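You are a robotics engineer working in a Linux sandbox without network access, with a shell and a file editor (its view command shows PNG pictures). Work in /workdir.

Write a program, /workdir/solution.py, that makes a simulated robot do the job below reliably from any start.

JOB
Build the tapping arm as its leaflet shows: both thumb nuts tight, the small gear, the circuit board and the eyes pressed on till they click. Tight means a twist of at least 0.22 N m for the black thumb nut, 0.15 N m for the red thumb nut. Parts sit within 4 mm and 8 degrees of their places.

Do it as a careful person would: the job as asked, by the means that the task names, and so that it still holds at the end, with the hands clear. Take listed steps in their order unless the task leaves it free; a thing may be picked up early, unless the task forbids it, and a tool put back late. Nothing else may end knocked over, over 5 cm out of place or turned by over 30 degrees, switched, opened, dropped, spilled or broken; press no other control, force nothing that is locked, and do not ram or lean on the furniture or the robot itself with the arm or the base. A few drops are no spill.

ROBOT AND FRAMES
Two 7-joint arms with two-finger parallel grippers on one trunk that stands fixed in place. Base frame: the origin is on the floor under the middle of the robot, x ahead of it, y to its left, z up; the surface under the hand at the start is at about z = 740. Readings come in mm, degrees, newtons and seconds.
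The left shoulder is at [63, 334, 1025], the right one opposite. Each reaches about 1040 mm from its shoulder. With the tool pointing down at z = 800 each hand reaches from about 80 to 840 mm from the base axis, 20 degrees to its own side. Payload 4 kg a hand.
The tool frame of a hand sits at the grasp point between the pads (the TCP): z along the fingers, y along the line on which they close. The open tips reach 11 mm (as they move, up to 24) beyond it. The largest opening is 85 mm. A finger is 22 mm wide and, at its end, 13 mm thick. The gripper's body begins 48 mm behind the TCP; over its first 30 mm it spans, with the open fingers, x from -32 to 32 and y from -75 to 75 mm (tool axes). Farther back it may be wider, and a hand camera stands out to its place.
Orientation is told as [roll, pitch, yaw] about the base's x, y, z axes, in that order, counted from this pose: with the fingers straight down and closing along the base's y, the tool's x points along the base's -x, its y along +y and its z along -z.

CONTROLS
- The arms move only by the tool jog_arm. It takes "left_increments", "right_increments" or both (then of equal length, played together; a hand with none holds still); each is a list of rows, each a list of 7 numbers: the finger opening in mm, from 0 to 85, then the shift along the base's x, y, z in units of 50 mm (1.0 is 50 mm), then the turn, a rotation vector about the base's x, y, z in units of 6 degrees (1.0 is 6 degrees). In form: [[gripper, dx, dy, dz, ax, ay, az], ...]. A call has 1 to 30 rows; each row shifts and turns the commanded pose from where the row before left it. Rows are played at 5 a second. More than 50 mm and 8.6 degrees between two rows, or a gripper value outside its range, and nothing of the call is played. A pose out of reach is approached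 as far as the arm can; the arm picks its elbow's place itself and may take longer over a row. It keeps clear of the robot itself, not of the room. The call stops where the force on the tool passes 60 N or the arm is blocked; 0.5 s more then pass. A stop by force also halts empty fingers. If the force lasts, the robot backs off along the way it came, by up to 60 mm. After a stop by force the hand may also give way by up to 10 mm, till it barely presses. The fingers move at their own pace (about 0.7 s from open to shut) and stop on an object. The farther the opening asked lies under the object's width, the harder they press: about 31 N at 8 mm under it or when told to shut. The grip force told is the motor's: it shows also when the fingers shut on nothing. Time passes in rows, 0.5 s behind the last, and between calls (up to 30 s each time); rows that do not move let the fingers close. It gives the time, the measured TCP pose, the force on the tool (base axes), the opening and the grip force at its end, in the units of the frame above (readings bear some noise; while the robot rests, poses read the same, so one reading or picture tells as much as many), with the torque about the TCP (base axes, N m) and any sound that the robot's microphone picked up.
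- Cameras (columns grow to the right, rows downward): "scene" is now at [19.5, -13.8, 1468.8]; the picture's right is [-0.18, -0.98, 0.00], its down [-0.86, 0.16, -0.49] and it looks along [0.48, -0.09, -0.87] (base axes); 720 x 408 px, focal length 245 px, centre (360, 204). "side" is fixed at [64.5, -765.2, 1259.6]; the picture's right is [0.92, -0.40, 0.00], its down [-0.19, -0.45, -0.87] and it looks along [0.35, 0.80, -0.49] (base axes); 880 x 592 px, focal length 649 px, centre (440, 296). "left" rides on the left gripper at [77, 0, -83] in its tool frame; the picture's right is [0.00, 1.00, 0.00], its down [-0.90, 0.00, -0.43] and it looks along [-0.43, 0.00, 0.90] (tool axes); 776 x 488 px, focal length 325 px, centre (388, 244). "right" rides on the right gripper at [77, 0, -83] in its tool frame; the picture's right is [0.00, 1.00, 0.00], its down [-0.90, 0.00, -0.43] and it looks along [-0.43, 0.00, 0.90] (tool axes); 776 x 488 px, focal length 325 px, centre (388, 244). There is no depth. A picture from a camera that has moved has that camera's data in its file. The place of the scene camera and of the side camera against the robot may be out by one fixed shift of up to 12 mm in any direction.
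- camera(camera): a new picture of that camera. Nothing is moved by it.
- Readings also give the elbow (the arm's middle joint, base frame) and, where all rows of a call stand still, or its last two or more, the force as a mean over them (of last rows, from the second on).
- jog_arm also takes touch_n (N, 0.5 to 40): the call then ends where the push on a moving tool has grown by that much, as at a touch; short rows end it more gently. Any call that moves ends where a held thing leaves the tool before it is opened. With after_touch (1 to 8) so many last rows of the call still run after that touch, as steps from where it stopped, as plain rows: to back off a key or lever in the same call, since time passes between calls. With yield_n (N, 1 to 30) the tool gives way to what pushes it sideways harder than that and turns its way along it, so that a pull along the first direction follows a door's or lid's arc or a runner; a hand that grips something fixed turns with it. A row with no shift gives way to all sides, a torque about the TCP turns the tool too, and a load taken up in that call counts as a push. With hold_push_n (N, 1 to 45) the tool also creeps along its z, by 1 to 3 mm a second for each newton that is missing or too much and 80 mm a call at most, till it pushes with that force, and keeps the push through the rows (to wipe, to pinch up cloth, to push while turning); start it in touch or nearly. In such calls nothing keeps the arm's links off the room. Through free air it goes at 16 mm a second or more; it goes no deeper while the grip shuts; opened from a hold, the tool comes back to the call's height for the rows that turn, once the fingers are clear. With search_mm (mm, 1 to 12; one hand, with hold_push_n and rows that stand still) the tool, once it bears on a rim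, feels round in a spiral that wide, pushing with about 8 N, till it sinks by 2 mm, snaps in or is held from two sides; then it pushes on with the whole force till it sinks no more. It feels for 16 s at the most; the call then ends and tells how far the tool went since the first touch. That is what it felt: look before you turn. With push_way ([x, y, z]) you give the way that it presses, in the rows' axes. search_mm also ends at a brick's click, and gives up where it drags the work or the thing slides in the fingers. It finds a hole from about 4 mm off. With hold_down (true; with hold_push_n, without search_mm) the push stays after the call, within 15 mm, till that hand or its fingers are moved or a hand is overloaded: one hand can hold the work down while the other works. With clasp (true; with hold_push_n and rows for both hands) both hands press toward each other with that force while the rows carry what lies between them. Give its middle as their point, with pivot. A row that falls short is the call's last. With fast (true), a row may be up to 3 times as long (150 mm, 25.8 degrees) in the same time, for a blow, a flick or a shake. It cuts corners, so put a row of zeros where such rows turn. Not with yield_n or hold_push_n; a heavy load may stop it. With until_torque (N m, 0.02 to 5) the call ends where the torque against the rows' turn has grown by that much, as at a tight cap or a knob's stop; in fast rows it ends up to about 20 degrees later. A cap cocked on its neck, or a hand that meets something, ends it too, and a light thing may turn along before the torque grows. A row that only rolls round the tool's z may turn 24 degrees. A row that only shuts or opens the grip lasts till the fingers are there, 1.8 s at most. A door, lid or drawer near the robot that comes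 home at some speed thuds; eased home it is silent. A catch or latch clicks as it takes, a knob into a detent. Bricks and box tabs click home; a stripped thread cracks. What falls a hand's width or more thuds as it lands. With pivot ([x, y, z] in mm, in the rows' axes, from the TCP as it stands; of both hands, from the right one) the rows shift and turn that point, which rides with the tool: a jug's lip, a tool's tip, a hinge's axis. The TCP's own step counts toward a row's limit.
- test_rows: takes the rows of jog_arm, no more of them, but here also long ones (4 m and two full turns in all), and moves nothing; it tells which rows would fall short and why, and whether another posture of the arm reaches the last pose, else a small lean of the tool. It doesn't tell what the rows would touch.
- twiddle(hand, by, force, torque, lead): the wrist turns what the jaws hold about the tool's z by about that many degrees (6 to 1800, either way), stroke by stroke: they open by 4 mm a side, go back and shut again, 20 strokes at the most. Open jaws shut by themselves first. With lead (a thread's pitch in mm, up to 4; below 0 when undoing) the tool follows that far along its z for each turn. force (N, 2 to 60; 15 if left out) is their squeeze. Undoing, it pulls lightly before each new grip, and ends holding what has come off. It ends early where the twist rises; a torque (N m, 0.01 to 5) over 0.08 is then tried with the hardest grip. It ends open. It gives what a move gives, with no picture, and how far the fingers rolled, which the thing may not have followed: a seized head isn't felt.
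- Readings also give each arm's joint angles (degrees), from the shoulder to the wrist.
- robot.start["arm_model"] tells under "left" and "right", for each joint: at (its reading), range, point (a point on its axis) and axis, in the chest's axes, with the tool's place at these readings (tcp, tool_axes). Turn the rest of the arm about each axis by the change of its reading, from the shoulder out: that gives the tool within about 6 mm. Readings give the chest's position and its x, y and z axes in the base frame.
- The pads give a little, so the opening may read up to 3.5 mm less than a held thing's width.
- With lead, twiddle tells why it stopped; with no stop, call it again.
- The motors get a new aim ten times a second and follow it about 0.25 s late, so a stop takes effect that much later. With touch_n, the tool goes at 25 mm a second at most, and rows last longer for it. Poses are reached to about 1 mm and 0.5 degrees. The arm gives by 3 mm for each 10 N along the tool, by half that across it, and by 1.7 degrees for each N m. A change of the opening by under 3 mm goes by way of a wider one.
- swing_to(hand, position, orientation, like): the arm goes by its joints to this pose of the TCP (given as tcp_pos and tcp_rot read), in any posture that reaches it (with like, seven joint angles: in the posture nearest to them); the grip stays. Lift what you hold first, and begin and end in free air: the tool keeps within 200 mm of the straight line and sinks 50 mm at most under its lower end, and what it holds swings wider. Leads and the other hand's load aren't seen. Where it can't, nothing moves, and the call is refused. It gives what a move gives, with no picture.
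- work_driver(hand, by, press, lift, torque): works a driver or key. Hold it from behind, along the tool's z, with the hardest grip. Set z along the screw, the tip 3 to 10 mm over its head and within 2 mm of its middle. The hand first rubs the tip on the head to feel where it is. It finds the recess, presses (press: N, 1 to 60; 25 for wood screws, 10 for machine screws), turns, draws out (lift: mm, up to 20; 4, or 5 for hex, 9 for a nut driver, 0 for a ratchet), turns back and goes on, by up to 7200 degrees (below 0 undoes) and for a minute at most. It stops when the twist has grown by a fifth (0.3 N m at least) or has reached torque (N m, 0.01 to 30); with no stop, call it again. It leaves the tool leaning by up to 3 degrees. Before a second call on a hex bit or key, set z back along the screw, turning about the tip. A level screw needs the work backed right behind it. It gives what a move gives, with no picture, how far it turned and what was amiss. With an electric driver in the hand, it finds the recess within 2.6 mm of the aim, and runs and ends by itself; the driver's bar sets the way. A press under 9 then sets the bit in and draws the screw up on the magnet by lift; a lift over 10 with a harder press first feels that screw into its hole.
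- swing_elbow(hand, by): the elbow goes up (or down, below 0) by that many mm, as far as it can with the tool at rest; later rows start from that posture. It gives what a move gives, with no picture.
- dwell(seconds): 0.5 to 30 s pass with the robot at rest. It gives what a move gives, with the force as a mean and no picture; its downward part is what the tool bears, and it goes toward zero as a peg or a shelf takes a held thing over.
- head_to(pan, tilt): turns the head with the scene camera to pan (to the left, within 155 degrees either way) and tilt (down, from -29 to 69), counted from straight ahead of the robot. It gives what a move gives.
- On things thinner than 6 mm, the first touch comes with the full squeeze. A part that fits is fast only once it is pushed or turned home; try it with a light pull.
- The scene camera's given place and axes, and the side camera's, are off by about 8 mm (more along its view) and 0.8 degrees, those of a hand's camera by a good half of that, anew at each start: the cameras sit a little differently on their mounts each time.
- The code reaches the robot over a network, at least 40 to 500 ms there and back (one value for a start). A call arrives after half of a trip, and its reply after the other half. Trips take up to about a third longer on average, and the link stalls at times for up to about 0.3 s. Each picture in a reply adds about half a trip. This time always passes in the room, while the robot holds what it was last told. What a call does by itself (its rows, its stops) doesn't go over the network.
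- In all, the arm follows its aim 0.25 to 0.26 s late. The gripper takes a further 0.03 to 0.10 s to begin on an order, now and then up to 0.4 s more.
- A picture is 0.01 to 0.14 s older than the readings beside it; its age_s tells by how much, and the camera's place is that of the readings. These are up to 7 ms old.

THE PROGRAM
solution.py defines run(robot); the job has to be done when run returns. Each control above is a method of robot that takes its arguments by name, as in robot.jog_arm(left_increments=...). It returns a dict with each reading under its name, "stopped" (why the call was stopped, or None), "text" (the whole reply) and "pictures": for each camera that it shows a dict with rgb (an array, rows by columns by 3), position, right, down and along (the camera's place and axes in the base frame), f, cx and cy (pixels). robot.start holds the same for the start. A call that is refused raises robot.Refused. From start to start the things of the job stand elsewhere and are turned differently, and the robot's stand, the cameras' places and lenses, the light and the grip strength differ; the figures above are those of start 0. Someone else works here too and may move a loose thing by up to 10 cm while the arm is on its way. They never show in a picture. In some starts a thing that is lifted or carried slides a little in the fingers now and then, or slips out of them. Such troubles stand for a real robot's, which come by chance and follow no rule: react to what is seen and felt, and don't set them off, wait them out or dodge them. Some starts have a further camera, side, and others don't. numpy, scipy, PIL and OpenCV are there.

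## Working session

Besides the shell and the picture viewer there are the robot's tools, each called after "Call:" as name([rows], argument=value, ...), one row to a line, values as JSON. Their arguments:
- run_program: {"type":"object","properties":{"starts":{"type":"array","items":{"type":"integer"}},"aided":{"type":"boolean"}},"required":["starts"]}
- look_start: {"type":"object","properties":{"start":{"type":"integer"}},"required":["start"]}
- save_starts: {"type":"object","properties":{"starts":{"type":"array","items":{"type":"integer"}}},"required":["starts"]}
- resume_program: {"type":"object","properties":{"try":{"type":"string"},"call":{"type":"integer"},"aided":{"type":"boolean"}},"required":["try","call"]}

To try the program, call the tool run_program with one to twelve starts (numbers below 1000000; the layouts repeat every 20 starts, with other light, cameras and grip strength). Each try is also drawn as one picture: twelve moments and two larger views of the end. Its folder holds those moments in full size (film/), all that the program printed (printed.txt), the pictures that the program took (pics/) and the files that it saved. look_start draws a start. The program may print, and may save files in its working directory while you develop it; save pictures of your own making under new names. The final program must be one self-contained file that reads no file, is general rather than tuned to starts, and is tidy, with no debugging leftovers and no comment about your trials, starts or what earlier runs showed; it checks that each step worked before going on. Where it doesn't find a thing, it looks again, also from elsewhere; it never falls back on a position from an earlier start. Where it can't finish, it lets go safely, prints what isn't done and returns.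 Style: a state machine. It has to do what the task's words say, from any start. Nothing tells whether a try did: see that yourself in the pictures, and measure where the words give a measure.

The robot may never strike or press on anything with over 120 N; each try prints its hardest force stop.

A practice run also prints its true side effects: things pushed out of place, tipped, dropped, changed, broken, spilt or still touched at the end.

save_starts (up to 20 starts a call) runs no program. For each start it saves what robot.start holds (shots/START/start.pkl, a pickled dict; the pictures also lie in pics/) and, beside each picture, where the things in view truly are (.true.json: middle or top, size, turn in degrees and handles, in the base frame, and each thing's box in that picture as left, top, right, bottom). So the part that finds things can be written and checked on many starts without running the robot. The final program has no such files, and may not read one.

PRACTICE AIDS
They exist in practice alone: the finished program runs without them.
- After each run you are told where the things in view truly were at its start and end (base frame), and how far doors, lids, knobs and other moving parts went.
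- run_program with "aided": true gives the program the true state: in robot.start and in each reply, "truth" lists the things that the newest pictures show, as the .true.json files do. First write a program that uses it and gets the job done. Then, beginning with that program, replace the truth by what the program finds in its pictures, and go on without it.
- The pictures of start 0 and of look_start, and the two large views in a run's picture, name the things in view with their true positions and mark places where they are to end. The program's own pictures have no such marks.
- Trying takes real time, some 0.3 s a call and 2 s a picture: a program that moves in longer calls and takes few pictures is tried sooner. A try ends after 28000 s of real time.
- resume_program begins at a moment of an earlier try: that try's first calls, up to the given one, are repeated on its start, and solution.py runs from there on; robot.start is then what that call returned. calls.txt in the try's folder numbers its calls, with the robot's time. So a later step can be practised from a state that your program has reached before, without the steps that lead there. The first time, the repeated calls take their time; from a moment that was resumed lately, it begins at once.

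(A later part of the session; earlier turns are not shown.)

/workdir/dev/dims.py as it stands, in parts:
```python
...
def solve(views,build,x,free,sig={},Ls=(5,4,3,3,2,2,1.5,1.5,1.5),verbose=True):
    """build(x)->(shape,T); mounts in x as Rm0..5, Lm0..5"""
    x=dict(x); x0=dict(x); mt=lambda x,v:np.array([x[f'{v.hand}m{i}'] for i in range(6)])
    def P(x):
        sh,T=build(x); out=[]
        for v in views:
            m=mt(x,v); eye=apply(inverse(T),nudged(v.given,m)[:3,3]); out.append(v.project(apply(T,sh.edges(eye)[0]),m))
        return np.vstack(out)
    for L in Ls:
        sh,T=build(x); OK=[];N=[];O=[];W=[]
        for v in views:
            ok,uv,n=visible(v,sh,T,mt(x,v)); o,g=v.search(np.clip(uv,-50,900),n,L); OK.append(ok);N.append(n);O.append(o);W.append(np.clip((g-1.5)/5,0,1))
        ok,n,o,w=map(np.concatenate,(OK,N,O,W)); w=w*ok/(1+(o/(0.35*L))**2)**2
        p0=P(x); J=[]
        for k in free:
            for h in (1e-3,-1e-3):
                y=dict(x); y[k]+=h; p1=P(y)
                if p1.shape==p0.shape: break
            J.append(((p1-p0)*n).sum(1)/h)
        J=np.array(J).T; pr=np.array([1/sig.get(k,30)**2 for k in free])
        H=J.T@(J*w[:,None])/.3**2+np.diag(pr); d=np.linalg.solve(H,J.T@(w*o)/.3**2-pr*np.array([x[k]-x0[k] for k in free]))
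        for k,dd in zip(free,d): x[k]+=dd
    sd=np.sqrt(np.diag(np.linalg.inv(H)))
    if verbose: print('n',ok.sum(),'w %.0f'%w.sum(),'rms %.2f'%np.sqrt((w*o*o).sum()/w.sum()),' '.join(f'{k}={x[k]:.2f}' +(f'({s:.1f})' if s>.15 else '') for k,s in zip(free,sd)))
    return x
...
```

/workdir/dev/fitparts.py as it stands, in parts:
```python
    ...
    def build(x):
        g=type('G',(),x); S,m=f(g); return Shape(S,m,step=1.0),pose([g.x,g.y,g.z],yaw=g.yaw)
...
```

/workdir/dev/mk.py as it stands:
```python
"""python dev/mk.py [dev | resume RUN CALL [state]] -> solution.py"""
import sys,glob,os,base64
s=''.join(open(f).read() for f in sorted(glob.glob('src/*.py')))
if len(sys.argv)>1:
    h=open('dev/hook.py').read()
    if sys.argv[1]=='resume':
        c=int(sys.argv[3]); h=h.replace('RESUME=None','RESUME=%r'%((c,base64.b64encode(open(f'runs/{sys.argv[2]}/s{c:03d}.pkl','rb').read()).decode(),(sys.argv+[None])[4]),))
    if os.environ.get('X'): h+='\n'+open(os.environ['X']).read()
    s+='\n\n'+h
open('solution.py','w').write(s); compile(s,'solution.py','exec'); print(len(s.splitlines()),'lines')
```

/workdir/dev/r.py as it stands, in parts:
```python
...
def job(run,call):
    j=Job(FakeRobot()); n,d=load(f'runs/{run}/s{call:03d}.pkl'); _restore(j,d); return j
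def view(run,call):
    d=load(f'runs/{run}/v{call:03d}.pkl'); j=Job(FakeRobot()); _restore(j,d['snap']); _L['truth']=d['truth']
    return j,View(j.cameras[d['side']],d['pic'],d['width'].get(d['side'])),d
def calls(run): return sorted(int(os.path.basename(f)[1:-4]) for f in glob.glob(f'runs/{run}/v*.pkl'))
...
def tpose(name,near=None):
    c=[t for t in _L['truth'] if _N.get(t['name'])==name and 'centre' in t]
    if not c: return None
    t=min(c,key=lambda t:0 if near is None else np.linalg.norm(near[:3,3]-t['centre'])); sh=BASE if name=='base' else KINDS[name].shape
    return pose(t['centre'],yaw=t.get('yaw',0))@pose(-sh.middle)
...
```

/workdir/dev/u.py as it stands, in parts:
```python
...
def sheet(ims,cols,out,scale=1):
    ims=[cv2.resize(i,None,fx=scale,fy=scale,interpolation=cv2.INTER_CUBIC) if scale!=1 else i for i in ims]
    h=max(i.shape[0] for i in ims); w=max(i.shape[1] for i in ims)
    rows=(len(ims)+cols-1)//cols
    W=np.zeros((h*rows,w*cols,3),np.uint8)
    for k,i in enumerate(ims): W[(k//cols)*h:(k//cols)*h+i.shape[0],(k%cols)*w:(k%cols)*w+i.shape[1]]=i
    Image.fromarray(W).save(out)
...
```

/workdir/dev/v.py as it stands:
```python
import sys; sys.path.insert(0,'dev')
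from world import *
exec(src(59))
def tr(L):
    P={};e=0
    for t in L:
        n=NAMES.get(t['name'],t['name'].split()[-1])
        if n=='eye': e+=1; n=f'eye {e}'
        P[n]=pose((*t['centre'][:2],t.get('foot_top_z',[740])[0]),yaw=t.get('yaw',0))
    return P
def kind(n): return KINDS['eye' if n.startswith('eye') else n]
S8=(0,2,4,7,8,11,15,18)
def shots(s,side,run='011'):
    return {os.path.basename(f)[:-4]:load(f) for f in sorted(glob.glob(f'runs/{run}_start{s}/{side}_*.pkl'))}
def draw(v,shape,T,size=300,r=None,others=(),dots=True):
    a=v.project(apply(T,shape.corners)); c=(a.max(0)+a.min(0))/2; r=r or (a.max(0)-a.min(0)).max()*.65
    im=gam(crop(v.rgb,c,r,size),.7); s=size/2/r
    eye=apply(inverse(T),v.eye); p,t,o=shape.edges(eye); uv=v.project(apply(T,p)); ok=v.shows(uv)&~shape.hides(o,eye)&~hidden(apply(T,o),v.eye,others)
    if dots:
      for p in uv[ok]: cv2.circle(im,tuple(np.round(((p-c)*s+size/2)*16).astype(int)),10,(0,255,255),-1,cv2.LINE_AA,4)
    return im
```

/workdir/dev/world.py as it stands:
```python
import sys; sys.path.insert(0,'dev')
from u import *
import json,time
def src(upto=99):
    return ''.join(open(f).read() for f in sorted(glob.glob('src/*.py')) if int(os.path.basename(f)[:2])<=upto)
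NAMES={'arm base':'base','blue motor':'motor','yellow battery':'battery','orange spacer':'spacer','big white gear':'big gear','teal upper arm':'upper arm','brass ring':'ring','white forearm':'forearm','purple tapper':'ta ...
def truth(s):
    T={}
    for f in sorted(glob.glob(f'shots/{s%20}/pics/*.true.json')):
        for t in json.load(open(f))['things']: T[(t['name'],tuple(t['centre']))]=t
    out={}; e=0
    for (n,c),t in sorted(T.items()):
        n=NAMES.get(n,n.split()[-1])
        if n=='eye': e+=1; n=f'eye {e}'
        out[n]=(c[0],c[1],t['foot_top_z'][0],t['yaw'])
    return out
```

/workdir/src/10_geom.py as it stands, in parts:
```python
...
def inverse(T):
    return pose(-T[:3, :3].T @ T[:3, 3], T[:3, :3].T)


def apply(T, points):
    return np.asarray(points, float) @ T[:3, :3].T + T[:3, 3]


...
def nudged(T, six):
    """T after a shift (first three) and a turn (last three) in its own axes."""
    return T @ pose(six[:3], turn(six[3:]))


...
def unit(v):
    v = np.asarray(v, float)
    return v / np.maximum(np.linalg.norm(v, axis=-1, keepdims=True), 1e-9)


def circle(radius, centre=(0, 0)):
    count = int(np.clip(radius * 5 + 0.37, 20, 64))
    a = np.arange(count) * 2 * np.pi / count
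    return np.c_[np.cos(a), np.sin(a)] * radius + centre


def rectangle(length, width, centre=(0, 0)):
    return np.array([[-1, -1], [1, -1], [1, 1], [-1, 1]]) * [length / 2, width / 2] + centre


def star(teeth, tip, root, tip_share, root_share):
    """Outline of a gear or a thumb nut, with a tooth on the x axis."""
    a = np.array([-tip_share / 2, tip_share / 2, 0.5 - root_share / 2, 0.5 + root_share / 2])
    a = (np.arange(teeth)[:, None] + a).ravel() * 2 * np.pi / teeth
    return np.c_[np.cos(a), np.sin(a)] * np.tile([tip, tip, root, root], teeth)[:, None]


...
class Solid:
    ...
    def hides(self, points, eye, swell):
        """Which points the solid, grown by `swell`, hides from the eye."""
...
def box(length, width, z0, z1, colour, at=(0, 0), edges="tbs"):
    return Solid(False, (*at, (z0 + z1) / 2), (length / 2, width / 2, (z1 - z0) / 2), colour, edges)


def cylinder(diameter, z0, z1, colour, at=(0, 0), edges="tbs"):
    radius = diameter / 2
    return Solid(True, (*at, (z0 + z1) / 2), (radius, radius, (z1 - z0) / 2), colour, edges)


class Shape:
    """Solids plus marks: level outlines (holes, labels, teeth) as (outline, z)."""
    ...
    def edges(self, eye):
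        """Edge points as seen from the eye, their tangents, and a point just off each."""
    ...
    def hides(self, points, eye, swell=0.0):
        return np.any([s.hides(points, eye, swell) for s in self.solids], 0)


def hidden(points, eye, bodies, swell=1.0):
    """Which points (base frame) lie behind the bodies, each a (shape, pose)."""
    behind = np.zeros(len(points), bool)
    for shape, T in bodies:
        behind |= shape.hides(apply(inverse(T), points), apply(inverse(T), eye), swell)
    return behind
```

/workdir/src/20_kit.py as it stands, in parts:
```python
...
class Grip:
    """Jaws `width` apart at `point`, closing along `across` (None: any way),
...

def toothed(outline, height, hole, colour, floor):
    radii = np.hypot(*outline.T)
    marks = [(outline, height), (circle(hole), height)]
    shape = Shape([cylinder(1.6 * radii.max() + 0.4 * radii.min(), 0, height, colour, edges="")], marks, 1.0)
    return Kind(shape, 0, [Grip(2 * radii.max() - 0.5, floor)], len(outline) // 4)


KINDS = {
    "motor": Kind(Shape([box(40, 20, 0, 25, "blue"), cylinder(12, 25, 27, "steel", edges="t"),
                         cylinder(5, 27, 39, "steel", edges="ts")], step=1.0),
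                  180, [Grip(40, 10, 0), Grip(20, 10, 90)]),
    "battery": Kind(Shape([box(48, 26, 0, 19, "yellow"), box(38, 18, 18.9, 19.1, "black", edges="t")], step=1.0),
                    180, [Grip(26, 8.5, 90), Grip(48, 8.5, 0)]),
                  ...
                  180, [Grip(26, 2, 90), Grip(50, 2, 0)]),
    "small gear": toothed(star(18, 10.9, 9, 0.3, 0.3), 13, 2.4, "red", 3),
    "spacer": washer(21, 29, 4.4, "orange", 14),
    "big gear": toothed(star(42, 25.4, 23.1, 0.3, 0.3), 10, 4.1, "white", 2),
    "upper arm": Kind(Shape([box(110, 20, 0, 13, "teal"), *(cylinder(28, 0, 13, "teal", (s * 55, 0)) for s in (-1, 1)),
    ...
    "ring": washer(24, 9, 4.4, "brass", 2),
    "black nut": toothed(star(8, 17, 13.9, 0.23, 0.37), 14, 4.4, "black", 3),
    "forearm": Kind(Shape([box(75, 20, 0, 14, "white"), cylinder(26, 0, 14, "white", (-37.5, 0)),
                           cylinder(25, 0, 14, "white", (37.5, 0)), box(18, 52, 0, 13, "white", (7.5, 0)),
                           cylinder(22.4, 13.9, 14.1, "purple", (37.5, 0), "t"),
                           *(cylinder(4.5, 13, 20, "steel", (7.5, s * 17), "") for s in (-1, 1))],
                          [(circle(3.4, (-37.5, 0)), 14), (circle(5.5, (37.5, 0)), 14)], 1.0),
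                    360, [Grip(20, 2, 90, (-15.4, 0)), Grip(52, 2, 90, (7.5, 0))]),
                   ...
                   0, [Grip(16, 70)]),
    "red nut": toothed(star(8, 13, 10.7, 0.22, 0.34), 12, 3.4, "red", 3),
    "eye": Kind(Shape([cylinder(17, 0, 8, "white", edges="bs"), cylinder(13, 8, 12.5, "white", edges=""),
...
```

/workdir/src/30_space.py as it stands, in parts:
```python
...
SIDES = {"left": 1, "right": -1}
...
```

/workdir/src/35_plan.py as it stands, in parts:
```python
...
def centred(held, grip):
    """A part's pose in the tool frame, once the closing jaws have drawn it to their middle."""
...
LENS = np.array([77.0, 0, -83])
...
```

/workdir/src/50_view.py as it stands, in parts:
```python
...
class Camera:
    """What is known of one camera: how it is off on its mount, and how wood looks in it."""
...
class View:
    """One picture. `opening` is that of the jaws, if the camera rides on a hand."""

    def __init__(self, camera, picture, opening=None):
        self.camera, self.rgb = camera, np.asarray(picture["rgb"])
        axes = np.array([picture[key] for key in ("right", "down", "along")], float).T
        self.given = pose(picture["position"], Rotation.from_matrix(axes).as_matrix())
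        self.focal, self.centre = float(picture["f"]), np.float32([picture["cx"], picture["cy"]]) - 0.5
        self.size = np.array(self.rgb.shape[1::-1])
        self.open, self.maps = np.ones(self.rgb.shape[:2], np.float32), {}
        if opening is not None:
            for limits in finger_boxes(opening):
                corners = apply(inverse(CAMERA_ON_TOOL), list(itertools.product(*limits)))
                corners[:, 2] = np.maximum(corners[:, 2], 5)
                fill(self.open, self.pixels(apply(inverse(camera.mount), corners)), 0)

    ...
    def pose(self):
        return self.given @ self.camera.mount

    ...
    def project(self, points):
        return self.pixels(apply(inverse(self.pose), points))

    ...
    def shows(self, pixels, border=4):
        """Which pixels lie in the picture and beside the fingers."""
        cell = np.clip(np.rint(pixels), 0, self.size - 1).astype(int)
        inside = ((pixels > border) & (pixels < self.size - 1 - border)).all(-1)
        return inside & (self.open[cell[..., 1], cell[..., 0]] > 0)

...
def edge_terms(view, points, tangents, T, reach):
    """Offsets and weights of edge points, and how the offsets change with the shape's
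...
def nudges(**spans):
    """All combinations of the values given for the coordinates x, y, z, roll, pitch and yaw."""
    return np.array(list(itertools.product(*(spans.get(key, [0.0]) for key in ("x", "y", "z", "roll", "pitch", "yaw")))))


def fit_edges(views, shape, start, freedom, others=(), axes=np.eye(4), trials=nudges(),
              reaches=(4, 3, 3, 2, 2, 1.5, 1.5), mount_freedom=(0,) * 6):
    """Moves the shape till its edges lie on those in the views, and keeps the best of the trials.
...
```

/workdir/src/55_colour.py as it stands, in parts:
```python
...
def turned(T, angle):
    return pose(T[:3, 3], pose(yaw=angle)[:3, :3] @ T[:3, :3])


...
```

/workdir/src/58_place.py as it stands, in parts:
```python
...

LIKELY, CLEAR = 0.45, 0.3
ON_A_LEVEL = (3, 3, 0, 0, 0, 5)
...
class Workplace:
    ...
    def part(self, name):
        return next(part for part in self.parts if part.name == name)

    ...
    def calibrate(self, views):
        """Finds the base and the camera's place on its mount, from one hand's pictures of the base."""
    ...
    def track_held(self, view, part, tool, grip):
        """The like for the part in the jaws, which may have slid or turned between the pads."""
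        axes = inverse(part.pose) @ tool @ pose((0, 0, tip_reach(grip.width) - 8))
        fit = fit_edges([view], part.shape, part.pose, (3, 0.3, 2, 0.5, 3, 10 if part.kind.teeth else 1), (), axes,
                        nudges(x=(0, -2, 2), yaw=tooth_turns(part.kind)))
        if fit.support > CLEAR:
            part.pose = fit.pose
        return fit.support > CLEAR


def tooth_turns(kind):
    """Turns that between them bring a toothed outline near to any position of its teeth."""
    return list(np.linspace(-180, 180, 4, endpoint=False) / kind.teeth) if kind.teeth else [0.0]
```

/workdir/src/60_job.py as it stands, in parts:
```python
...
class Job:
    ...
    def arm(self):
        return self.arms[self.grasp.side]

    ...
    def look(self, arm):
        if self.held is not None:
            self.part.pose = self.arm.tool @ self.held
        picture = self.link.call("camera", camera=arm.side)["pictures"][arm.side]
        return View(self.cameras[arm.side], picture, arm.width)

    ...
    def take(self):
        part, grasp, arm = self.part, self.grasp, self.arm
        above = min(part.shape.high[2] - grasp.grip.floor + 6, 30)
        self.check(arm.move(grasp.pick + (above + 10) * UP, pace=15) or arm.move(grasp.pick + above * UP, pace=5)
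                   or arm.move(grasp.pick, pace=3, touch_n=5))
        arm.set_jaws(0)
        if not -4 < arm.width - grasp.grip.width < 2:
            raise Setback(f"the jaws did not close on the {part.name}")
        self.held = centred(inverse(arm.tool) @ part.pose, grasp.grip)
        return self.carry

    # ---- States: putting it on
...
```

```bash
cd /workdir && df -h . | tail -1 && du -sh runs && python - <<'E'
import re
s=open('src/50_view.py').read()
s=s.replace('''    """One picture. `opening` is that of the jaws, if the camera rides on a hand."""

    def __init__(self, camera, picture, opening=None):
        self.camera, self.rgb = camera, np.asarray(picture["rgb"])
        axes = np.array([picture[key] for key in ("right", "down", "along")], float).T
        self.given = pose(picture["position"], Rotation.from_matrix(axes).as_matrix())
''','''    """One picture. A hand's camera is placed from the `tool` pose; `opening` is that of its jaws."""

    def __init__(self, camera, picture, tool=None, opening=None):
        self.camera, self.rgb = camera, np.asarray(picture["rgb"])
        axes = np.array([picture[key] for key in ("right", "down", "along")], float).T
        position = picture["position"] if tool is None else apply(tool, LENS)
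        self.given = pose(position, Rotation.from_matrix(axes).as_matrix())
''').replace("        if opening is not None:\n            for limits","        if tool is not None:\n            for limits")
open('src/50_view.py','w').write(s)
s=open('src/60_job.py').read()
s=s.replace("View(self.cameras[arm.side], picture, arm.width)","View(self.cameras[arm.side], picture, arm.tool, arm.width)")
open('src/60_job.py','w').write(s)
s=open('dev/r.py').read()
s=s.replace("d['pic'],d['width'].get(d['side']))","d['pic'],d['tool'].get(d['side']),d['width'].get(d['side']))")
open('dev/r.py','w').write(s)
E
cat > dev/dim2.py <<'E'
"""generic dimension fit: obs = list of dict(views, T, freedom, others, mount)"""
from r import *
np.set_printoptions(precision=2,suppress=True,linewidth=200)
def refit(obs,build,x,sig,reaches=(4,3,3,2,2,1.5,1.5,1.5),verbose=True):
    x=dict(x); x0=dict(x); keys=[k for k in x if sig.get(k,sig['*'])>0]
    G=lambda x:build(type('G',(),x))
    for reach in reaches:
        sh=G(x); alts=[]
        for k in keys:
            y=dict(x); y[k]+=1e-4; alts.append(G(y))
        H=np.diag([1/sig.get(k,sig['*'])**2 for k in keys]); b=-H@np.array([x[k]-x0[k] for k in keys]); later=[]; W=[]
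        for o in obs:
            T=o['T']; Js=[];Os=[];Ws=[]
            for v in o['views']:
                eye=apply(inverse(T),v.eye); p,t,beside=sh.edges(eye)
                keep=v.shows(v.project(apply(T,p)))&(np.linalg.norm(np.cross(unit(p-eye),t),axis=1)>.3)
                keep[keep]=~sh.hides(beside[keep],eye)&~hidden(apply(T,beside[keep]),v.eye,o.get('others',()))
                if keep.sum()<8: continue
                off,w,rates=edge_terms(v,p[keep],t[keep],T,reach)
                D=[]
                for a in alts:
                    q=a.edges(eye)[0]; D.append(((q-p)[keep]/1e-4*rates[:,:3]).sum(1) if q.shape==p.shape else np.zeros(keep.sum()))
                Js.append(np.c_[np.array(D).T.reshape(keep.sum(),-1),rates]); Os.append(off); Ws.append(w)
            if not Js: continue
            J,off,w=map(np.concatenate,(Js,Os,Ws)); n=len(keys); W.append(w.mean()); o['sup']=w.mean()
            s=np.r_[o['freedom'],o.get('mount',(0,)*6)]; A=J.T*w@J; g=J.T@(w*off); A[n:,n:]+=np.diag(1/np.maximum(s,1e-4)**2)
            K=np.linalg.inv(A[n:,n:]); H=H+A[:n,:n]-A[:n,n:]@K@A[n:,:n]; b=b+g[:n]-A[:n,n:]@K@g[n:]; later.append((o,K,A[n:,:n],g[n:],s))
        d=np.linalg.solve(H,b) if keys else np.zeros(0)
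        for k,dd in zip(keys,d): x[k]+=dd
        for o,K,B,g,s in later:
            e=K@(g-B@d)*(s>0); o['T']=nudged(o['T'],e[:6])
            if e[6:].any(): c=o['views'][0].camera; c.mount=nudged(c.mount,e[6:])
    sd=np.sqrt(np.diag(np.linalg.inv(H))) if keys else []
    if verbose: print('n',len(W),'sup %.2f min %.2f'%(np.mean(W),np.min(W)),' '.join(f'{k}={x[k]:.2f}'+(f'({s:.1f})' if s>.15 else '') for k,s in zip(keys,sd)))
    return x,G(x)
E
cat > dev/t13.py <<'E'
from dim2 import *
run='013_start13'; V={c:view(run,c) for c in calls(run)}
cams={s:Camera(s) for s in SIDES}; j0=job(run,57)
for c,(j,v,d) in V.items():
    if d['side']!='scene': v.camera=cams[d['side']]
for s in SIDES:
    w=Workplace(); w.base=j0.place.base; w.rough=False
    print(w.calibrate([v for j,v,d in V.values() if d['side']==s and d['state']=='survey']),w.base[:3,3],cams[s].mount[:3,3])
ims=[]
def gear(n): return lambda g:Shape([cylinder(2*g.root,0,g.h,'w',edges='')],[(star(n,g.tip,g.root,g.ts,g.rs),g.h),(circle(g.r),g.h)],1.0)
for name,n,x in(('small gear',18,dict(tip=11.7,root=9.7,ts=.3,rs=.3,h=13,r=2.6)),('big gear',42,dict(tip=27.3,root=24.8,ts=.3,rs=.3,h=10,r=4.4))):
    obs=[]; sh=gear(n)(type('G',(),x))
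    for c,(j,v,d) in V.items():
        if d['state']=='approach' and j.part.name==name:
            L['truth']=d['truth']; T=tpose(name); T[2,3]=740
            f=max((fit_edges([v],sh,turned(T,a),(3,3,0,0,0,5),trials=nudges(x=(0,-1.5,1.5),y=(0,-1.5,1.5))) for a in tooth_turns(KINDS[name])),key=lambda f:f.support)
            obs.append(dict(views=[v],T=f.pose,freedom=(3,3,0,0,0,5))); print(f.support,f.pose[:3,3]-T[:3,3])
    x,sh=refit(obs,gear(n),x,{'*':1,'h':0,'ts':.1,'rs':.1}); ims.append(draw(obs[0]['views'][0],sh,obs[0]['T'],450))
sheet(ims,3,'dev/t.png')
E
python dev/t13.py
```

```text
/dev/vda        252G  2.3G   79G   3% /
737M	runs
True [541.84  15.87 740.  ] [-2.72  5.27 -4.29]
True [541.75  15.98 740.  ] [ 2.75 -1.17 -3.04]
0.6435842237056124 [-0.69  0.33  0.  ]
n 1 sup 0.73 min 0.73 tip=12.12(0.2) root=9.80(0.2) ts=0.30 rs=0.32 r=2.62
0.7908097642222726 [-0.84 -0.18  0.  ]
0.8111879990078065 [-0.62 -0.04  0.  ]
0.8132836479355261 [-0.89  0.26  0.  ]
0.8454899880559477 [-0.91 -0.06  0.  ]
0.7846300411737923 [-0.52 -0.14  0.  ]
0.8511114507661821 [-0.63 -0.17  0.  ]
0.8152461363801136 [-0.87 -0.19  0.  ]
n 7 sup 0.91 min 0.89 tip=27.39 root=24.96 ts=0.32 rs=0.30 r=4.34
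```

```bash
cd /workdir && python - <<'E'
s=open('src/20_kit.py').read()
s=s.replace('''def toothed(outline, height, hole, colour, floor):''','''def toothed(outline, height, hole, colour, width, floor):''')
s=s.replace("[Grip(2 * radii.max() - 0.5, floor)]","[Grip(width, floor)]")
s=s.replace('toothed(star(18, 10.9, 9, 0.3, 0.3), 13, 2.4, "red", 3)','toothed(star(18, 12.1, 9.8, 0.3, 0.3), 13, 2.6, "red", 21, 3)')
s=s.replace('toothed(star(42, 25.4, 23.1, 0.3, 0.3), 10, 4.1, "white", 2)','toothed(star(42, 27.3, 24.9, 0.3, 0.3), 10, 4.35, "white", 51, 2)')
s=s.replace('14, 4.4, "black", 3)','14, 4.4, "black", 34, 3)').replace('12, 3.4, "red", 3)','12, 3.4, "red", 26, 3)')
s=s.replace('''box(38, 18, 18.9, 19.1, "black", edges="t")], step=1.0),''','''box(38, 18, 18.9, 19.1, "black", edges="")],
                          [(rectangle(38, 18), 19)], 1.0),''')
s=s.replace('''"purple", (37.5, 0), "t"),''','''"purple", (37.5, 0), ""),''').replace("[(circle(3.4, (-37.5, 0)), 14), (circle(5.5, (37.5, 0)), 14)]","[(circle(r, (x, 0)), 14) for r, x in ((3.4, -37.5), (5.5, 37.5), (11.2, 37.5))]")
open('src/20_kit.py','w').write(s)
s=open('src/58_place.py').read()
s=s.replace("LIKELY, CLEAR = 0.45, 0.3","LIKELY, CLEAR = 0.45, 0.22")
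s=s.replace("(3, 0.3, 2, 0.5, 3, 10 if","(1, 0.3, 0.5, 0.5, 2, 10 if")
open('src/58_place.py','w').write(s)
s=open('src/60_job.py').read()
s=s.replace('''        self.held = centred(inverse(arm.tool) @ part.pose, grasp.grip)
        return self.carry''','''        self.held = centred(inverse(arm.tool) @ part.pose, grasp.grip)
        self.look(arm)
        return self.carry''')
open('src/60_job.py','w').write(s)
E
python dev/mk.py dev
```

```text
1616 lines
```

Call:
run_program(starts=[13,1,6], aided=true)

```text
start 13: the program ran to its end; ended at 743 s after 249 calls; force stops 0; side effects: none; picture: runs/014_start13/film.png
truly, at the start (base frame, mm): arm base middle [542.0, 16.0, 786.0], turned -86.0 degrees; blue motor middle [430.0, 191.0, 759.0], turned -93.0 degrees; yellow battery middle [588.0, 289.0, 749.0], turned 108.0 degrees; orange spacer middle [608.0, 234.0, 754.0], turned -9.0 degrees; big white gear middle [490.0, 273.0, 745.0], turned -110.0 degrees; teal upper arm middle [652.0, -350.0, 759.0], turned 170.0 degrees; brass ring middle [384.0, 128.0, 744.0], turned 52.0 degrees; white forearm middle [421.0, -203.0, 750.0], turned -108.0 degrees; purple tapper middle [505.0, -340.0, 790.0], turned -90.0 degrees; small red gear middle [396.0, 245.0, 746.0], turned 126.0 degrees; green circuit board middle [408.0, 46.0, 746.0], turned 116.0 degrees; black thumb nut middle [469.0, -441.0, 747.0], turned -61.0 degrees; red thumb nut middle [513.0, -283.0, 746.0], turned -168.0 degrees; googly eye middle [716.0, -281.0, 747.0], turned -36.0 degrees; googly eye middle [565.0, -180.0, 747.0], turned -7.0 degrees; leaflet middle [742.0, -10.0, 873.0], turned -90.0 degrees
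truly, at the end (base frame, mm): arm base middle [542.0, 16.0, 786.0], turned -86.0 degrees; blue motor middle [520.0, 80.0, 777.0], turned -86.0 degrees; yellow battery middle [504.0, 2.0, 767.0], turned 94.0 degrees; orange spacer middle [558.0, 83.0, 772.0], turned 56.0 degrees; big white gear middle [557.0, 83.0, 792.0], turned -106.0 degrees; teal upper arm middle [561.0, 28.0, 816.0], turned -87.0 degrees; brass ring middle [557.0, 83.0, 815.0], turned 55.0 degrees; white forearm middle [421.0, -203.0, 750.0], turned -108.0 degrees; purple tapper middle [505.0, -340.0, 790.0], turned -90.0 degrees; small red gear middle [520.0, 80.0, 793.0], turned 132.0 degrees; green circuit board middle [595.0, -60.0, 764.0], turned -86.0 degrees; black thumb nut middle [557.0, 83.0, 827.0], turned -76.0 degrees; red thumb nut middle [513.0, -283.0, 746.0], turned -168.0 degrees; googly eye middle [716.0, -281.0, 747.0], turned -36.0 degrees; googly eye middle [565.0, -180.0, 747.0], turned -7.0 degrees; leaflet middle [742.0, -10.0, 873.0], turned -90.0 degrees
62 
138 choose == spacer left 0.8 w21 lean 0  
138 approach spacer:[ 0.7 -0.3  0.5] spa=0.68 
141 take w19.1  
148 align spacer:[0.2 0.1 0.4] base:[-0.1 -0.1 -0. ] y0.2 spa=0.64 bas=0.48 
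    > 154 jog_arm TOUCH 
    > 155 jog_arm stopped in row 5 (left hand): it sank and bears again, or is held from two sides; the commanded pose is now the measured one 
    > 156 jog_arm TOUCH 
153 lower gap 0.2 F[-1.1 -0.1  0.1]  
156 release spacer:[-0.9  0.   0.5] base:[-0.5 -0.3 -0. ] y0.1 bas=0.41 spa=0.45 
159 choose == big gear left 0.0 w51 lean 0  
159 approach big gear:[-0.6 -0.   0. ] big=0.88 
162 take w49.9  
169 align big gear:[-0.8  0.3  0.1] t1/1 base:[-0.4 -0.2 -0. ] y0.1 big=0.75 bas=0.54 
    > 176 jog_arm TOUCH 
174 lower gap 0.3 F[-0.5  0.4 -0.4]  
176 release big gear:[-0.3 -0.1  0.2] base:[-0.2 -0.3 -0. ] y0.1 bas=0.44 big=0.69 
179 choose == upper arm right 0.4 w20 lean 0  
179 approach upper arm:[ 0.6 -0.2  0. ] y0.2 upp=0.76 
184 choose == upper arm right 4.2 w20 lean 16  
184 approach upper arm:[-0.1  0.   0. ] y0.3 upp=0.69 
187 take w20.1  
194 align upper arm:[-0.4  0.3 -0.4] y-0.2 base:[-0.5 -0.3 -0. ] y0.1 upp=0.57 bas=0.57 
    > 199 jog_arm TOUCH 
    > 200 jog_arm stopped in row 5 (right hand): it sank and bears again, or is held from two sides; the commanded pose is now the measured one 
    > 201 jog_arm TOUCH 
198 lower gap -0.5 F[-0.1  0.5 -0.5]  
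201 release upper arm:[-0.6 -0.2  0.5] y0.2 base:[-0.3 -0.5 -0. ] y0.2 bas=0.64 upp=0.43 
204 choose == ring left 0.6 w24 lean 0  
204 approach ring:[ 0.1 -0.8  0.5] rin=0.61 
209 take w23.9  
216 align ring:[ 0.8 -0.1 -0.6] t1/1 base:[ 0.  0. -0.] y0.2 rin=0.56 bas=0.48 
    > 222 jog_arm TOUCH 
    > 223 jog_arm stopped in row 5 (left hand): it sank and bears again, or is held from two sides; the commanded pose is now the measured one 
    > 224 jog_arm TOUCH 
221 lower gap -0.4 F[-0.1 -0.4  0.4]  
224 release ring:[-0.6 -1.5  0.5] base:[-0.7 -1.1 -0. ] y0.2 bas=0.56 rin=0.52 
227 choose == black nut right 0.3 w34 lean 0  
227 approach black nut:[ 0.5 -0.3  0. ] bla=0.60 
232 take w34.2  
239 align black nut:[ 0.2  0.4 -0.6] base:[ 1.   0.6 -0. ] y0.7 bla=0.54 bas=0.40 
    > 245 jog_arm TOUCH 
244 lower gap 7.2 F[-0.1  0.2 -0.1]  
    > 249 twiddle the twist at the wrist rose to the torque asked for 
245 tighten gap 3.6 F[-0.4  0.   0. ]  
tighten: the black nut got tight 3.6 mm from its seat
Not done: black nut, forearm, tapper, red nut, eye, eye
249 give_up   
END clock 743.0 calls 249

start 1: the program ran to its end; ended at 1178 s after 360 calls; force stops 0; side effects: none; picture: runs/014_start1/film.png
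truly, at the start (base frame, mm): arm base middle [505.0, -10.0, 786.0], turned -90.0 degrees; blue motor middle [394.0, -85.0, 759.0], turned 28.0 degrees; yellow battery middle [698.0, 244.0, 749.0], turned 173.0 degrees; orange spacer middle [449.0, 242.0, 754.0], turned -123.0 degrees; big white gear middle [496.0, 318.0, 745.0], turned 76.0 degrees; teal upper arm middle [546.0, -250.0, 759.0], turned -88.0 degrees; brass ring middle [585.0, 153.0, 744.0], turned -167.0 degrees; white forearm middle [475.0, -224.0, 750.0], turned -102.0 degrees; purple tapper middle [505.0, -340.0, 790.0], turned -90.0 degrees; small red gear middle [392.0, 164.0, 746.0], turned 78.0 degrees; green circuit board middle [386.0, 4.0, 746.0], turned -44.0 degrees; black thumb nut middle [599.0, -391.0, 747.0], turned 114.0 degrees; red thumb nut middle [372.0, -252.0, 746.0], turned 1.0 degrees; googly eye middle [640.0, -294.0, 747.0], turned -3.0 degrees; googly eye middle [454.0, -336.0, 747.0], turned 17.0 degrees; lid middle [600.0, 570.0, 908.0], turned -95.0 degrees
truly, at the end (base frame, mm): arm base middle [505.0, -10.0, 786.0], turned -90.0 degrees; blue motor middle [487.0, 54.0, 777.0], turned 90.0 degrees; yellow battery middle [466.0, -22.0, 767.0], turned 90.0 degrees; orange spacer middle [525.0, 55.0, 772.0], turned -123.0 degrees; big white gear middle [525.0, 56.0, 792.0], turned 165.0 degrees; teal upper arm middle [525.0, 0.0, 816.0], turned -90.0 degrees; brass ring middle [525.0, 55.0, 815.0], turned -173.0 degrees; white forearm middle [496.0, -78.0, 821.0], turned -140.0 degrees; purple tapper middle [467.0, -102.0, 804.0], turned -98.0 degrees; small red gear middle [487.0, 54.0, 793.0], turned 79.0 degrees; green circuit board middle [552.0, -90.0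, 764.0], turned -90.0 degrees; black thumb nut middle [525.0, 55.0, 827.0], turned 95.0 degrees; red thumb nut middle [524.0, -55.0, 831.0], turned -12.0 degrees; googly eye middle [501.0, -96.0, 832.0], turned 50.0 degrees; googly eye middle [479.0, -70.0, 832.0], turned -63.0 degrees; lid middle [600.0, 570.0, 908.0], turned -95.0 degrees
se == tapper right 2.0 w16 lean 8  
270 approach tapper:[-1.3 -1.4  0. ] tap=0.39 
273 take w15.6  
280 align tapper:[-0.5 -0.2 -0. ] t0/1 base:[-0.4  0.6 -0. ] y0.2 forearm:[-0.6  0.3  0.8] y0.0 t3/4 tap=0.61 bas=0.58 for=0.54 
    > 284 jog_arm TOUCH 
    > 285 jog_arm stopped in row 5 (right hand): it sank and bears again, or is held from two sides; the commanded pose is now the measured one 
    > 286 jog_arm TOUCH 
    > 287 jog_arm stopped in row 5 (right hand): it sank and bears again, or is held from two sides; the commanded pose is now the measured one 
    > 288 jog_arm TOUCH 
283 lower gap 1.8 F[0.5 0.3 1.2]  
lower: the tapper stopped 1.8 mm short
288 recover   
291 align tapper:[-0.3 -0.1  0.1] t2/2 base:[-0.3  0.5 -0. ] y0.3 forearm:[-0.2  0.1  1.1] y0.4 t3/4 tap=0.60 bas=0.58 for=0.55 
    > 295 jog_arm TOUCH 
    > 296 jog_arm stopped in row 5 (right hand): it sank and bears again, or is held from two sides; the commanded pose is now the measured one 
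    > 297 jog_arm TOUCH 
294 lower gap 1.0 F[-0.5  0.1  0.2]  
297 release tapper:[ 2.   1.7 -1.9] t0/4 base:[-0.1  0.8 -0. ] y0.3 bas=0.55 tap=0.26 
300 choose == red nut right 0.3 w26 lean 0  
300 approach red nut:[ 0.7 -0.5  0. ] red=0.67 
303 take w25.3  
310 align red nut:[ 0.1  0.  -0.4] t2/0 base:[-0.1  0.7 -0. ] y0.2 upper arm:[-0.2  0.1  0.6] y-0.3 red=0.59 bas=0.52 upp=0.43 
    > 316 jog_arm TOUCH 
315 lower gap 5.8 F[0.5 0.4 0.1]  
    > 320 twiddle the twist at the wrist rose to the torque asked for 
316 tighten gap -0.5 F[-0.8  0.3  0.4]  
320 release red nut:[0.5 0.2 0.2] base:[ 0.1  0.  -0. ] y0.4 bas=0.54 red=0.43 
323 choose == eye right 6.9 w17 lean 8  
323 approach eye:[ 0.  -0.6 -0.3] eye=0.73 
326 take w16.8  
333 align eye:[ 0.  -0.2 -0.5] base:[ 0.1  0.1 -0. ] y0.3 forearm:[-0.2 -0.7  0.3] y-0.4 eye=0.56 bas=0.42 for=0.41 
    > 336 jog_arm TOUCH snap
335 lower gap -0.6 F[0.  0.7 1.4]  
336 press gap -0.6 F[3.  0.6 1.4]  
337 release eye:[-0.1 -0.5 -0.3] base:[ 0.1  0.  -0. ] y0.2 bas=0.53 eye=0.44 
340 choose == eye right 1.7 w17 lean 0  
340 approach eye:[ 0.2  0.4 -0.3] eye=0.54 
343 take w16.5  
350 align eye:[-0.2  0.4 -0.6] base:[-0.2  0.4 -0. ] y0.3 forearm:[-0.5 -0.4  0.5] y0.3 eye=0.71 bas=0.51 for=0.50 
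    > 354 jog_arm TOUCH snap
353 lower gap -0.2 F[0.6 1.6 0.7]  
354 press gap -0.2 F[0.2 2.6 1.6]  
355 release eye:[ 0.5 -0.4  0.1] base:[ 0.7  0.1 -0. ] y0.2 bas=0.60 eye=0.48 
358 choose   
The tapping arm is built.
358 finish   
END clock 1177.4 calls 360

start 6: the program ran to its end; ended at 215 s after 95 calls; force stops 0; side effects: none; picture: runs/014_start6/film.png
truly, at the start (base frame, mm): arm base middle [440.0, 9.0, 786.0], turned -81.0 degrees; blue motor middle [662.0, 283.0, 759.0], turned -72.0 degrees; yellow battery middle [450.0, 300.0, 749.0], turned 152.0 degrees; orange spacer middle [307.0, 230.0, 754.0], turned 169.0 degrees; big white gear middle [307.0, 159.0, 745.0], turned 102.0 degrees; teal upper arm middle [512.0, -351.0, 759.0], turned 18.0 degrees; brass ring middle [464.0, 193.0, 744.0], turned -131.0 degrees; white forearm middle [456.0, -209.0, 750.0], turned -79.0 degrees; purple tapper middle [405.0, -340.0, 790.0], turned -90.0 degrees; small red gear middle [377.0, 212.0, 746.0], turned -100.0 degrees; green circuit board middle [376.0, 294.0, 746.0], turned 75.0 degrees; black thumb nut middle [377.0, -229.0, 747.0], turned 32.0 degrees; red thumb nut middle [386.0, -445.0, 746.0], turned -149.0 degrees; googly eye middle [304.0, -155.0, 747.0], turned 49.0 degrees; googly eye middle [314.0, -327.0, 747.0], turned -98.0 degrees; leaflet middle [642.0, -10.0, 873.0], turned -90.0 degrees
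truly, at the end (base frame, mm): arm base middle [440.0, 9.0, 786.0], turned -81.0 degrees; blue motor middle [412.0, 71.0, 777.0], turned -81.0 degrees; yellow battery middle [401.0, -10.0, 767.0], turned 99.0 degrees; orange spacer middle [307.0, 230.0, 754.0], turned 169.0 degrees; big white gear middle [307.0, 159.0, 745.0], turned 102.0 degrees; teal upper arm middle [512.0, -351.0, 759.0], turned 18.0 degrees; brass ring middle [464.0, 193.0, 744.0], turned -131.0 degrees; white forearm middle [456.0, -209.0, 750.0], turned -79.0 degrees; purple tapper middle [405.0, -340.0, 790.0], turned -90.0 degrees; small red gear middle [377.0, 212.0, 746.0], turned -100.0 degrees; green circuit board middle [376.0, 294.0, 746.0], turned 75.0 degrees; black thumb nut middle [377.0, -229.0, 747.0], turned 32.0 degrees; red thumb nut middle [386.0, -445.0, 746.0], turned -149.0 degrees; googly eye middle [304.0, -155.0, 747.0], turned 49.0 degrees; googly eye middle [314.0, -327.0, 747.0], turned -98.0 degrees; leaflet middle [642.0, -10.0, 873.0], turned -90.0 degrees
6 overview   [4s]
7 survey scene[0. 0. 0.] left[ 2.2 -4.   2. ] right[-0.4 -3.6 16.5] base:[-0.6  1.   0. ] y-0.2 missing [] bas=0.45 [43s]
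58 choose == battery left 0.9 w48 lean 0  
58 approach battery:[0.6 1.9 0.5] y-0.0 bat=0.40 
63 take w47.8  
70 align battery:[ 1.7 -0.1 -0.6] y0.2 base:[0.2 0.3 0. ] y-0.3 bat=0.67 bas=0.38 
    > 76 jog_arm TOUCH 
75 lower gap 0.1 F[ 0.7 -0.1  0.8]  
76 release battery:[0.5 1.1 0.6] y-0.3 base:[0.4 1.  0. ] y-0.2 bas=0.43 bat=0.46 
79 choose == motor left 3.8 w40 lean -8  
79 approach motor:[0.9 0.9 0.5] y-0.2 mot=0.40 
82 take w40.0  
89 align motor:[1.4 0.1 0.5] y0.2 base:[0.1 0.4 0. ] y-0.1 mot=0.54 bas=0.32 
    > 92 jog_arm TOUCH 
91 lower gap 0.5 F[1.1 1.  0.1]  
92 release motor:[0.5 0.5 0.5] y0.4 base:[0.2 0.4 0. ] y-0.0 bas=0.39 mot=0.56 
95 choose   [11s]
choose: no hand can take the board to its place
Not done: board, small gear, spacer, big gear, upper arm, ring, black nut, forearm, tapper, red nut, eye, eye
95 give_up   
END clock 214.9 calls 95
```

```bash
cd /workdir; grep -v "choose\|TOUCH $\| take " runs/014_start1/printed.txt | cut -c1-150 | sed 's/stopped in row 5 (.* hand): it sank and bears again, or is held from two sides; the commanded pose is now the measured one/SEARCHED/' | head -64
```

```text
6 overview   
7 survey scene[0. 0. 0.] left[ 1.   1.  -3.2] right[-0.5 -0.3  1.4] base:[ 0.2  0.  -0. ] y-0.0 missing [] bas=0.47 [41s]
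57 approach battery:[-0.4 -0.3  0.5] y0.6 bat=0.45 
70 align battery:[-0.9  0.  -0.1] y0.4 base:[-0.2  0.1 -0. ] y-0.1 bat=0.60 bas=0.31 
75 lower gap 0.4 F[0.1 0.4 0.8]  
76 release battery:[-0.7 -0.3  0.6] y0.1 base:[-0.1 -0.1 -0. ] y-0.1 bas=0.34 bat=0.56 
79 approach motor:[-0.5  0.8  0.5] y-0.4 mot=0.74 
91 align motor:[-0.6 -0.4  0.4] y-0.1 base:[-0.2 -0.3 -0. ] y0.0 mot=0.65 bas=0.51 
    > 96 jog_arm SEARCHED 
94 lower gap 1.2 F[ 0.  -0.1  0.2]  
97 release motor:[0.2 0.1 0.6] y0.2 base:[ 0.1 -0.7 -0. ] y0.0 bas=0.60 mot=0.44 
100 approach board:[0.9 0.3 0. ] y-0.4 boa=0.57 
112 align board:[-0.   0.7 -0.7] y0.1 base:[ 0.4 -3.2 -0. ] y0.1 boa=0.58 bas=0.38 
    > 117 jog_arm SEARCHED snap
115 lower gap -0.1 F[ 0.5 -1.1 -0.2]  
118 press gap -0.1 F[1.  0.5 1.7]  
119 release board:[ 0.2 -0.4  0. ] y-0.1 base:[ 0.2  0.1 -0. ] y0.1 bas=0.49 boa=0.64 
122 approach small gear:[-0.3 -0.1  0.5] sma=0.70 
132 align small gear:[ 0.8 -0.4 -0.2] base:[ 0.2 -0.6 -0. ] y0.1 motor:[ 0.6 -0.1  0.6] y1.3 sma=0.53 bas=0.44 mot=0.37 
    > 137 jog_arm SEARCHED snap
135 lower gap 0.4 F[ 1.2 -0.9  0. ]  
138 press gap 0.4 F[-0.3 -0.2  1.1]  
139 release small gear:[ 1.4  0.6 -0.9] base:[ 0.3 -0.3 -0. ] y0.1 bas=0.44 sma=0.62 
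142 approach spacer:[0.3 0.3 0.5] spa=0.67 
152 align spacer:[-0.2  0.4 -0.3] base:[-0.1 -0.  -0. ] y0.1 spa=0.60 bas=0.50 
    > 159 jog_arm SEARCHED 
    > 161 jog_arm SEARCHED 
157 lower gap -0.1 F[-0.4  0.6  1.1]  
162 release spacer:[0.2 1.2 0.5] base:[-0.1  0.5 -0. ] y0.1 bas=0.52 spa=0.56 
165 approach big gear:[-0.1 -0.1  0. ] big=0.89 
175 align big gear:[ 0.1  0.9 -0.4] base:[ 0.   0.2 -0. ] y0.1 big=0.75 bas=0.43 
180 lower gap -0.1 F[-0.3  1.1  1.1]  
182 release big gear:[ 0.1 -0.3  0.1] base:[-0.  0. -0.] y0.1 bas=0.42 big=0.83 
185 approach upper arm:[ 0.7 -0.5  0. ] y-0.1 upp=0.58 
197 align upper arm:[ 0.3 -0.5  0. ] y-0.0 base:[ 0.3 -0.1 -0. ] y-0.1 upp=0.50 bas=0.62 
    > 202 jog_arm SEARCHED 
200 lower gap -1.1 F[-0.1  0.1 -0.3]  
203 release upper arm:[ 0.3 -0.5  0.6] y0.5 base:[ 0.6 -0.2 -0. ] y-0.0 bas=0.60 upp=0.55 
206 approach ring:[ 0.5 -0.2  0.5] rin=0.70 
218 align ring:[ 0.1  0.4 -0.8] base:[ 0.1 -0.2 -0. ] y0.0 rin=0.69 bas=0.53 
    > 224 jog_arm SEARCHED 
222 lower gap -0.4 F[-0.7 -0.2 -0.1]  
225 release ring:[ 0.5 -0.2  0.5] base:[ 0.3 -0.6 -0. ] y0.1 bas=0.55 rin=0.67 
228 approach black nut:[ 0.4 -0.1  0. ] bla=0.53 
240 align black nut:[-0.3 -0.8  0.4] base:[ 0.1 -0.6 -0. ] y0.0 bla=0.50 bas=0.66 
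243 lower gap 7.5 F[ 0.4 -0.8  0.7]  
    > 248 twiddle the twist at the wrist rose to the torque asked for 
244 tighten gap 2.3 F[ 0.2 -0.6  0.1]  
248 release black nut:[-0.1  0.7  0. ] base:[ 0.4  0.3 -0. ] y0.2 bas=0.63 bla=0.52 
251 approach forearm:[-0.3 -0.8  0. ] y0.3 for=0.42 
261 align forearm:[-0.3 -0.1  0.8] y0.2 base:[-0.1  0.7 -0. ] y0.2 upper arm:[-0.5  0.8  0.7] y-0.5 for=0.51 bas=0.60 upp=0.56 
    > 266 jog_arm SEARCHED 
264 lower gap 0.1 F[0.4 0.7 1. ]  
267 release forearm:[-0.9  0.2  0.7] y0.1 t3/4 base:[-0.2  0.6 -0. ] y0.2 bas=0.54 for=0.43 
270 approach tapper:[-1.3 -1.4  0. ] tap=0.39 
280 align tapper:[-0.5 -0.2 -0. ] t0/1 base:[-0.4  0.6 -0. ] y0.2 forearm:[-0.6  0.3  0.8] y0.0 t3/4 tap=0.61 bas=0.58 for=0.54 
    > 285 jog_arm SEARCHED 
    > 287 jog_arm SEARCHED 
283 lower gap 1.8 F[0.5 0.3 1.2]  
lower: the tapper stopped 1.8 mm short
288 recover   
291 align tapper:[-0.3 -0.1  0.1] t2/2 base:[-0.3  0.5 -0. ] y0.3 forearm:[-0.2  0.1  1.1] y0.4 t3/4 tap=0.60 bas=0.58 for=0.55 
    > 296 jog_arm SEARCHED 
294 lower gap 1.0 F[-0.5  0.1  0.2]  
```

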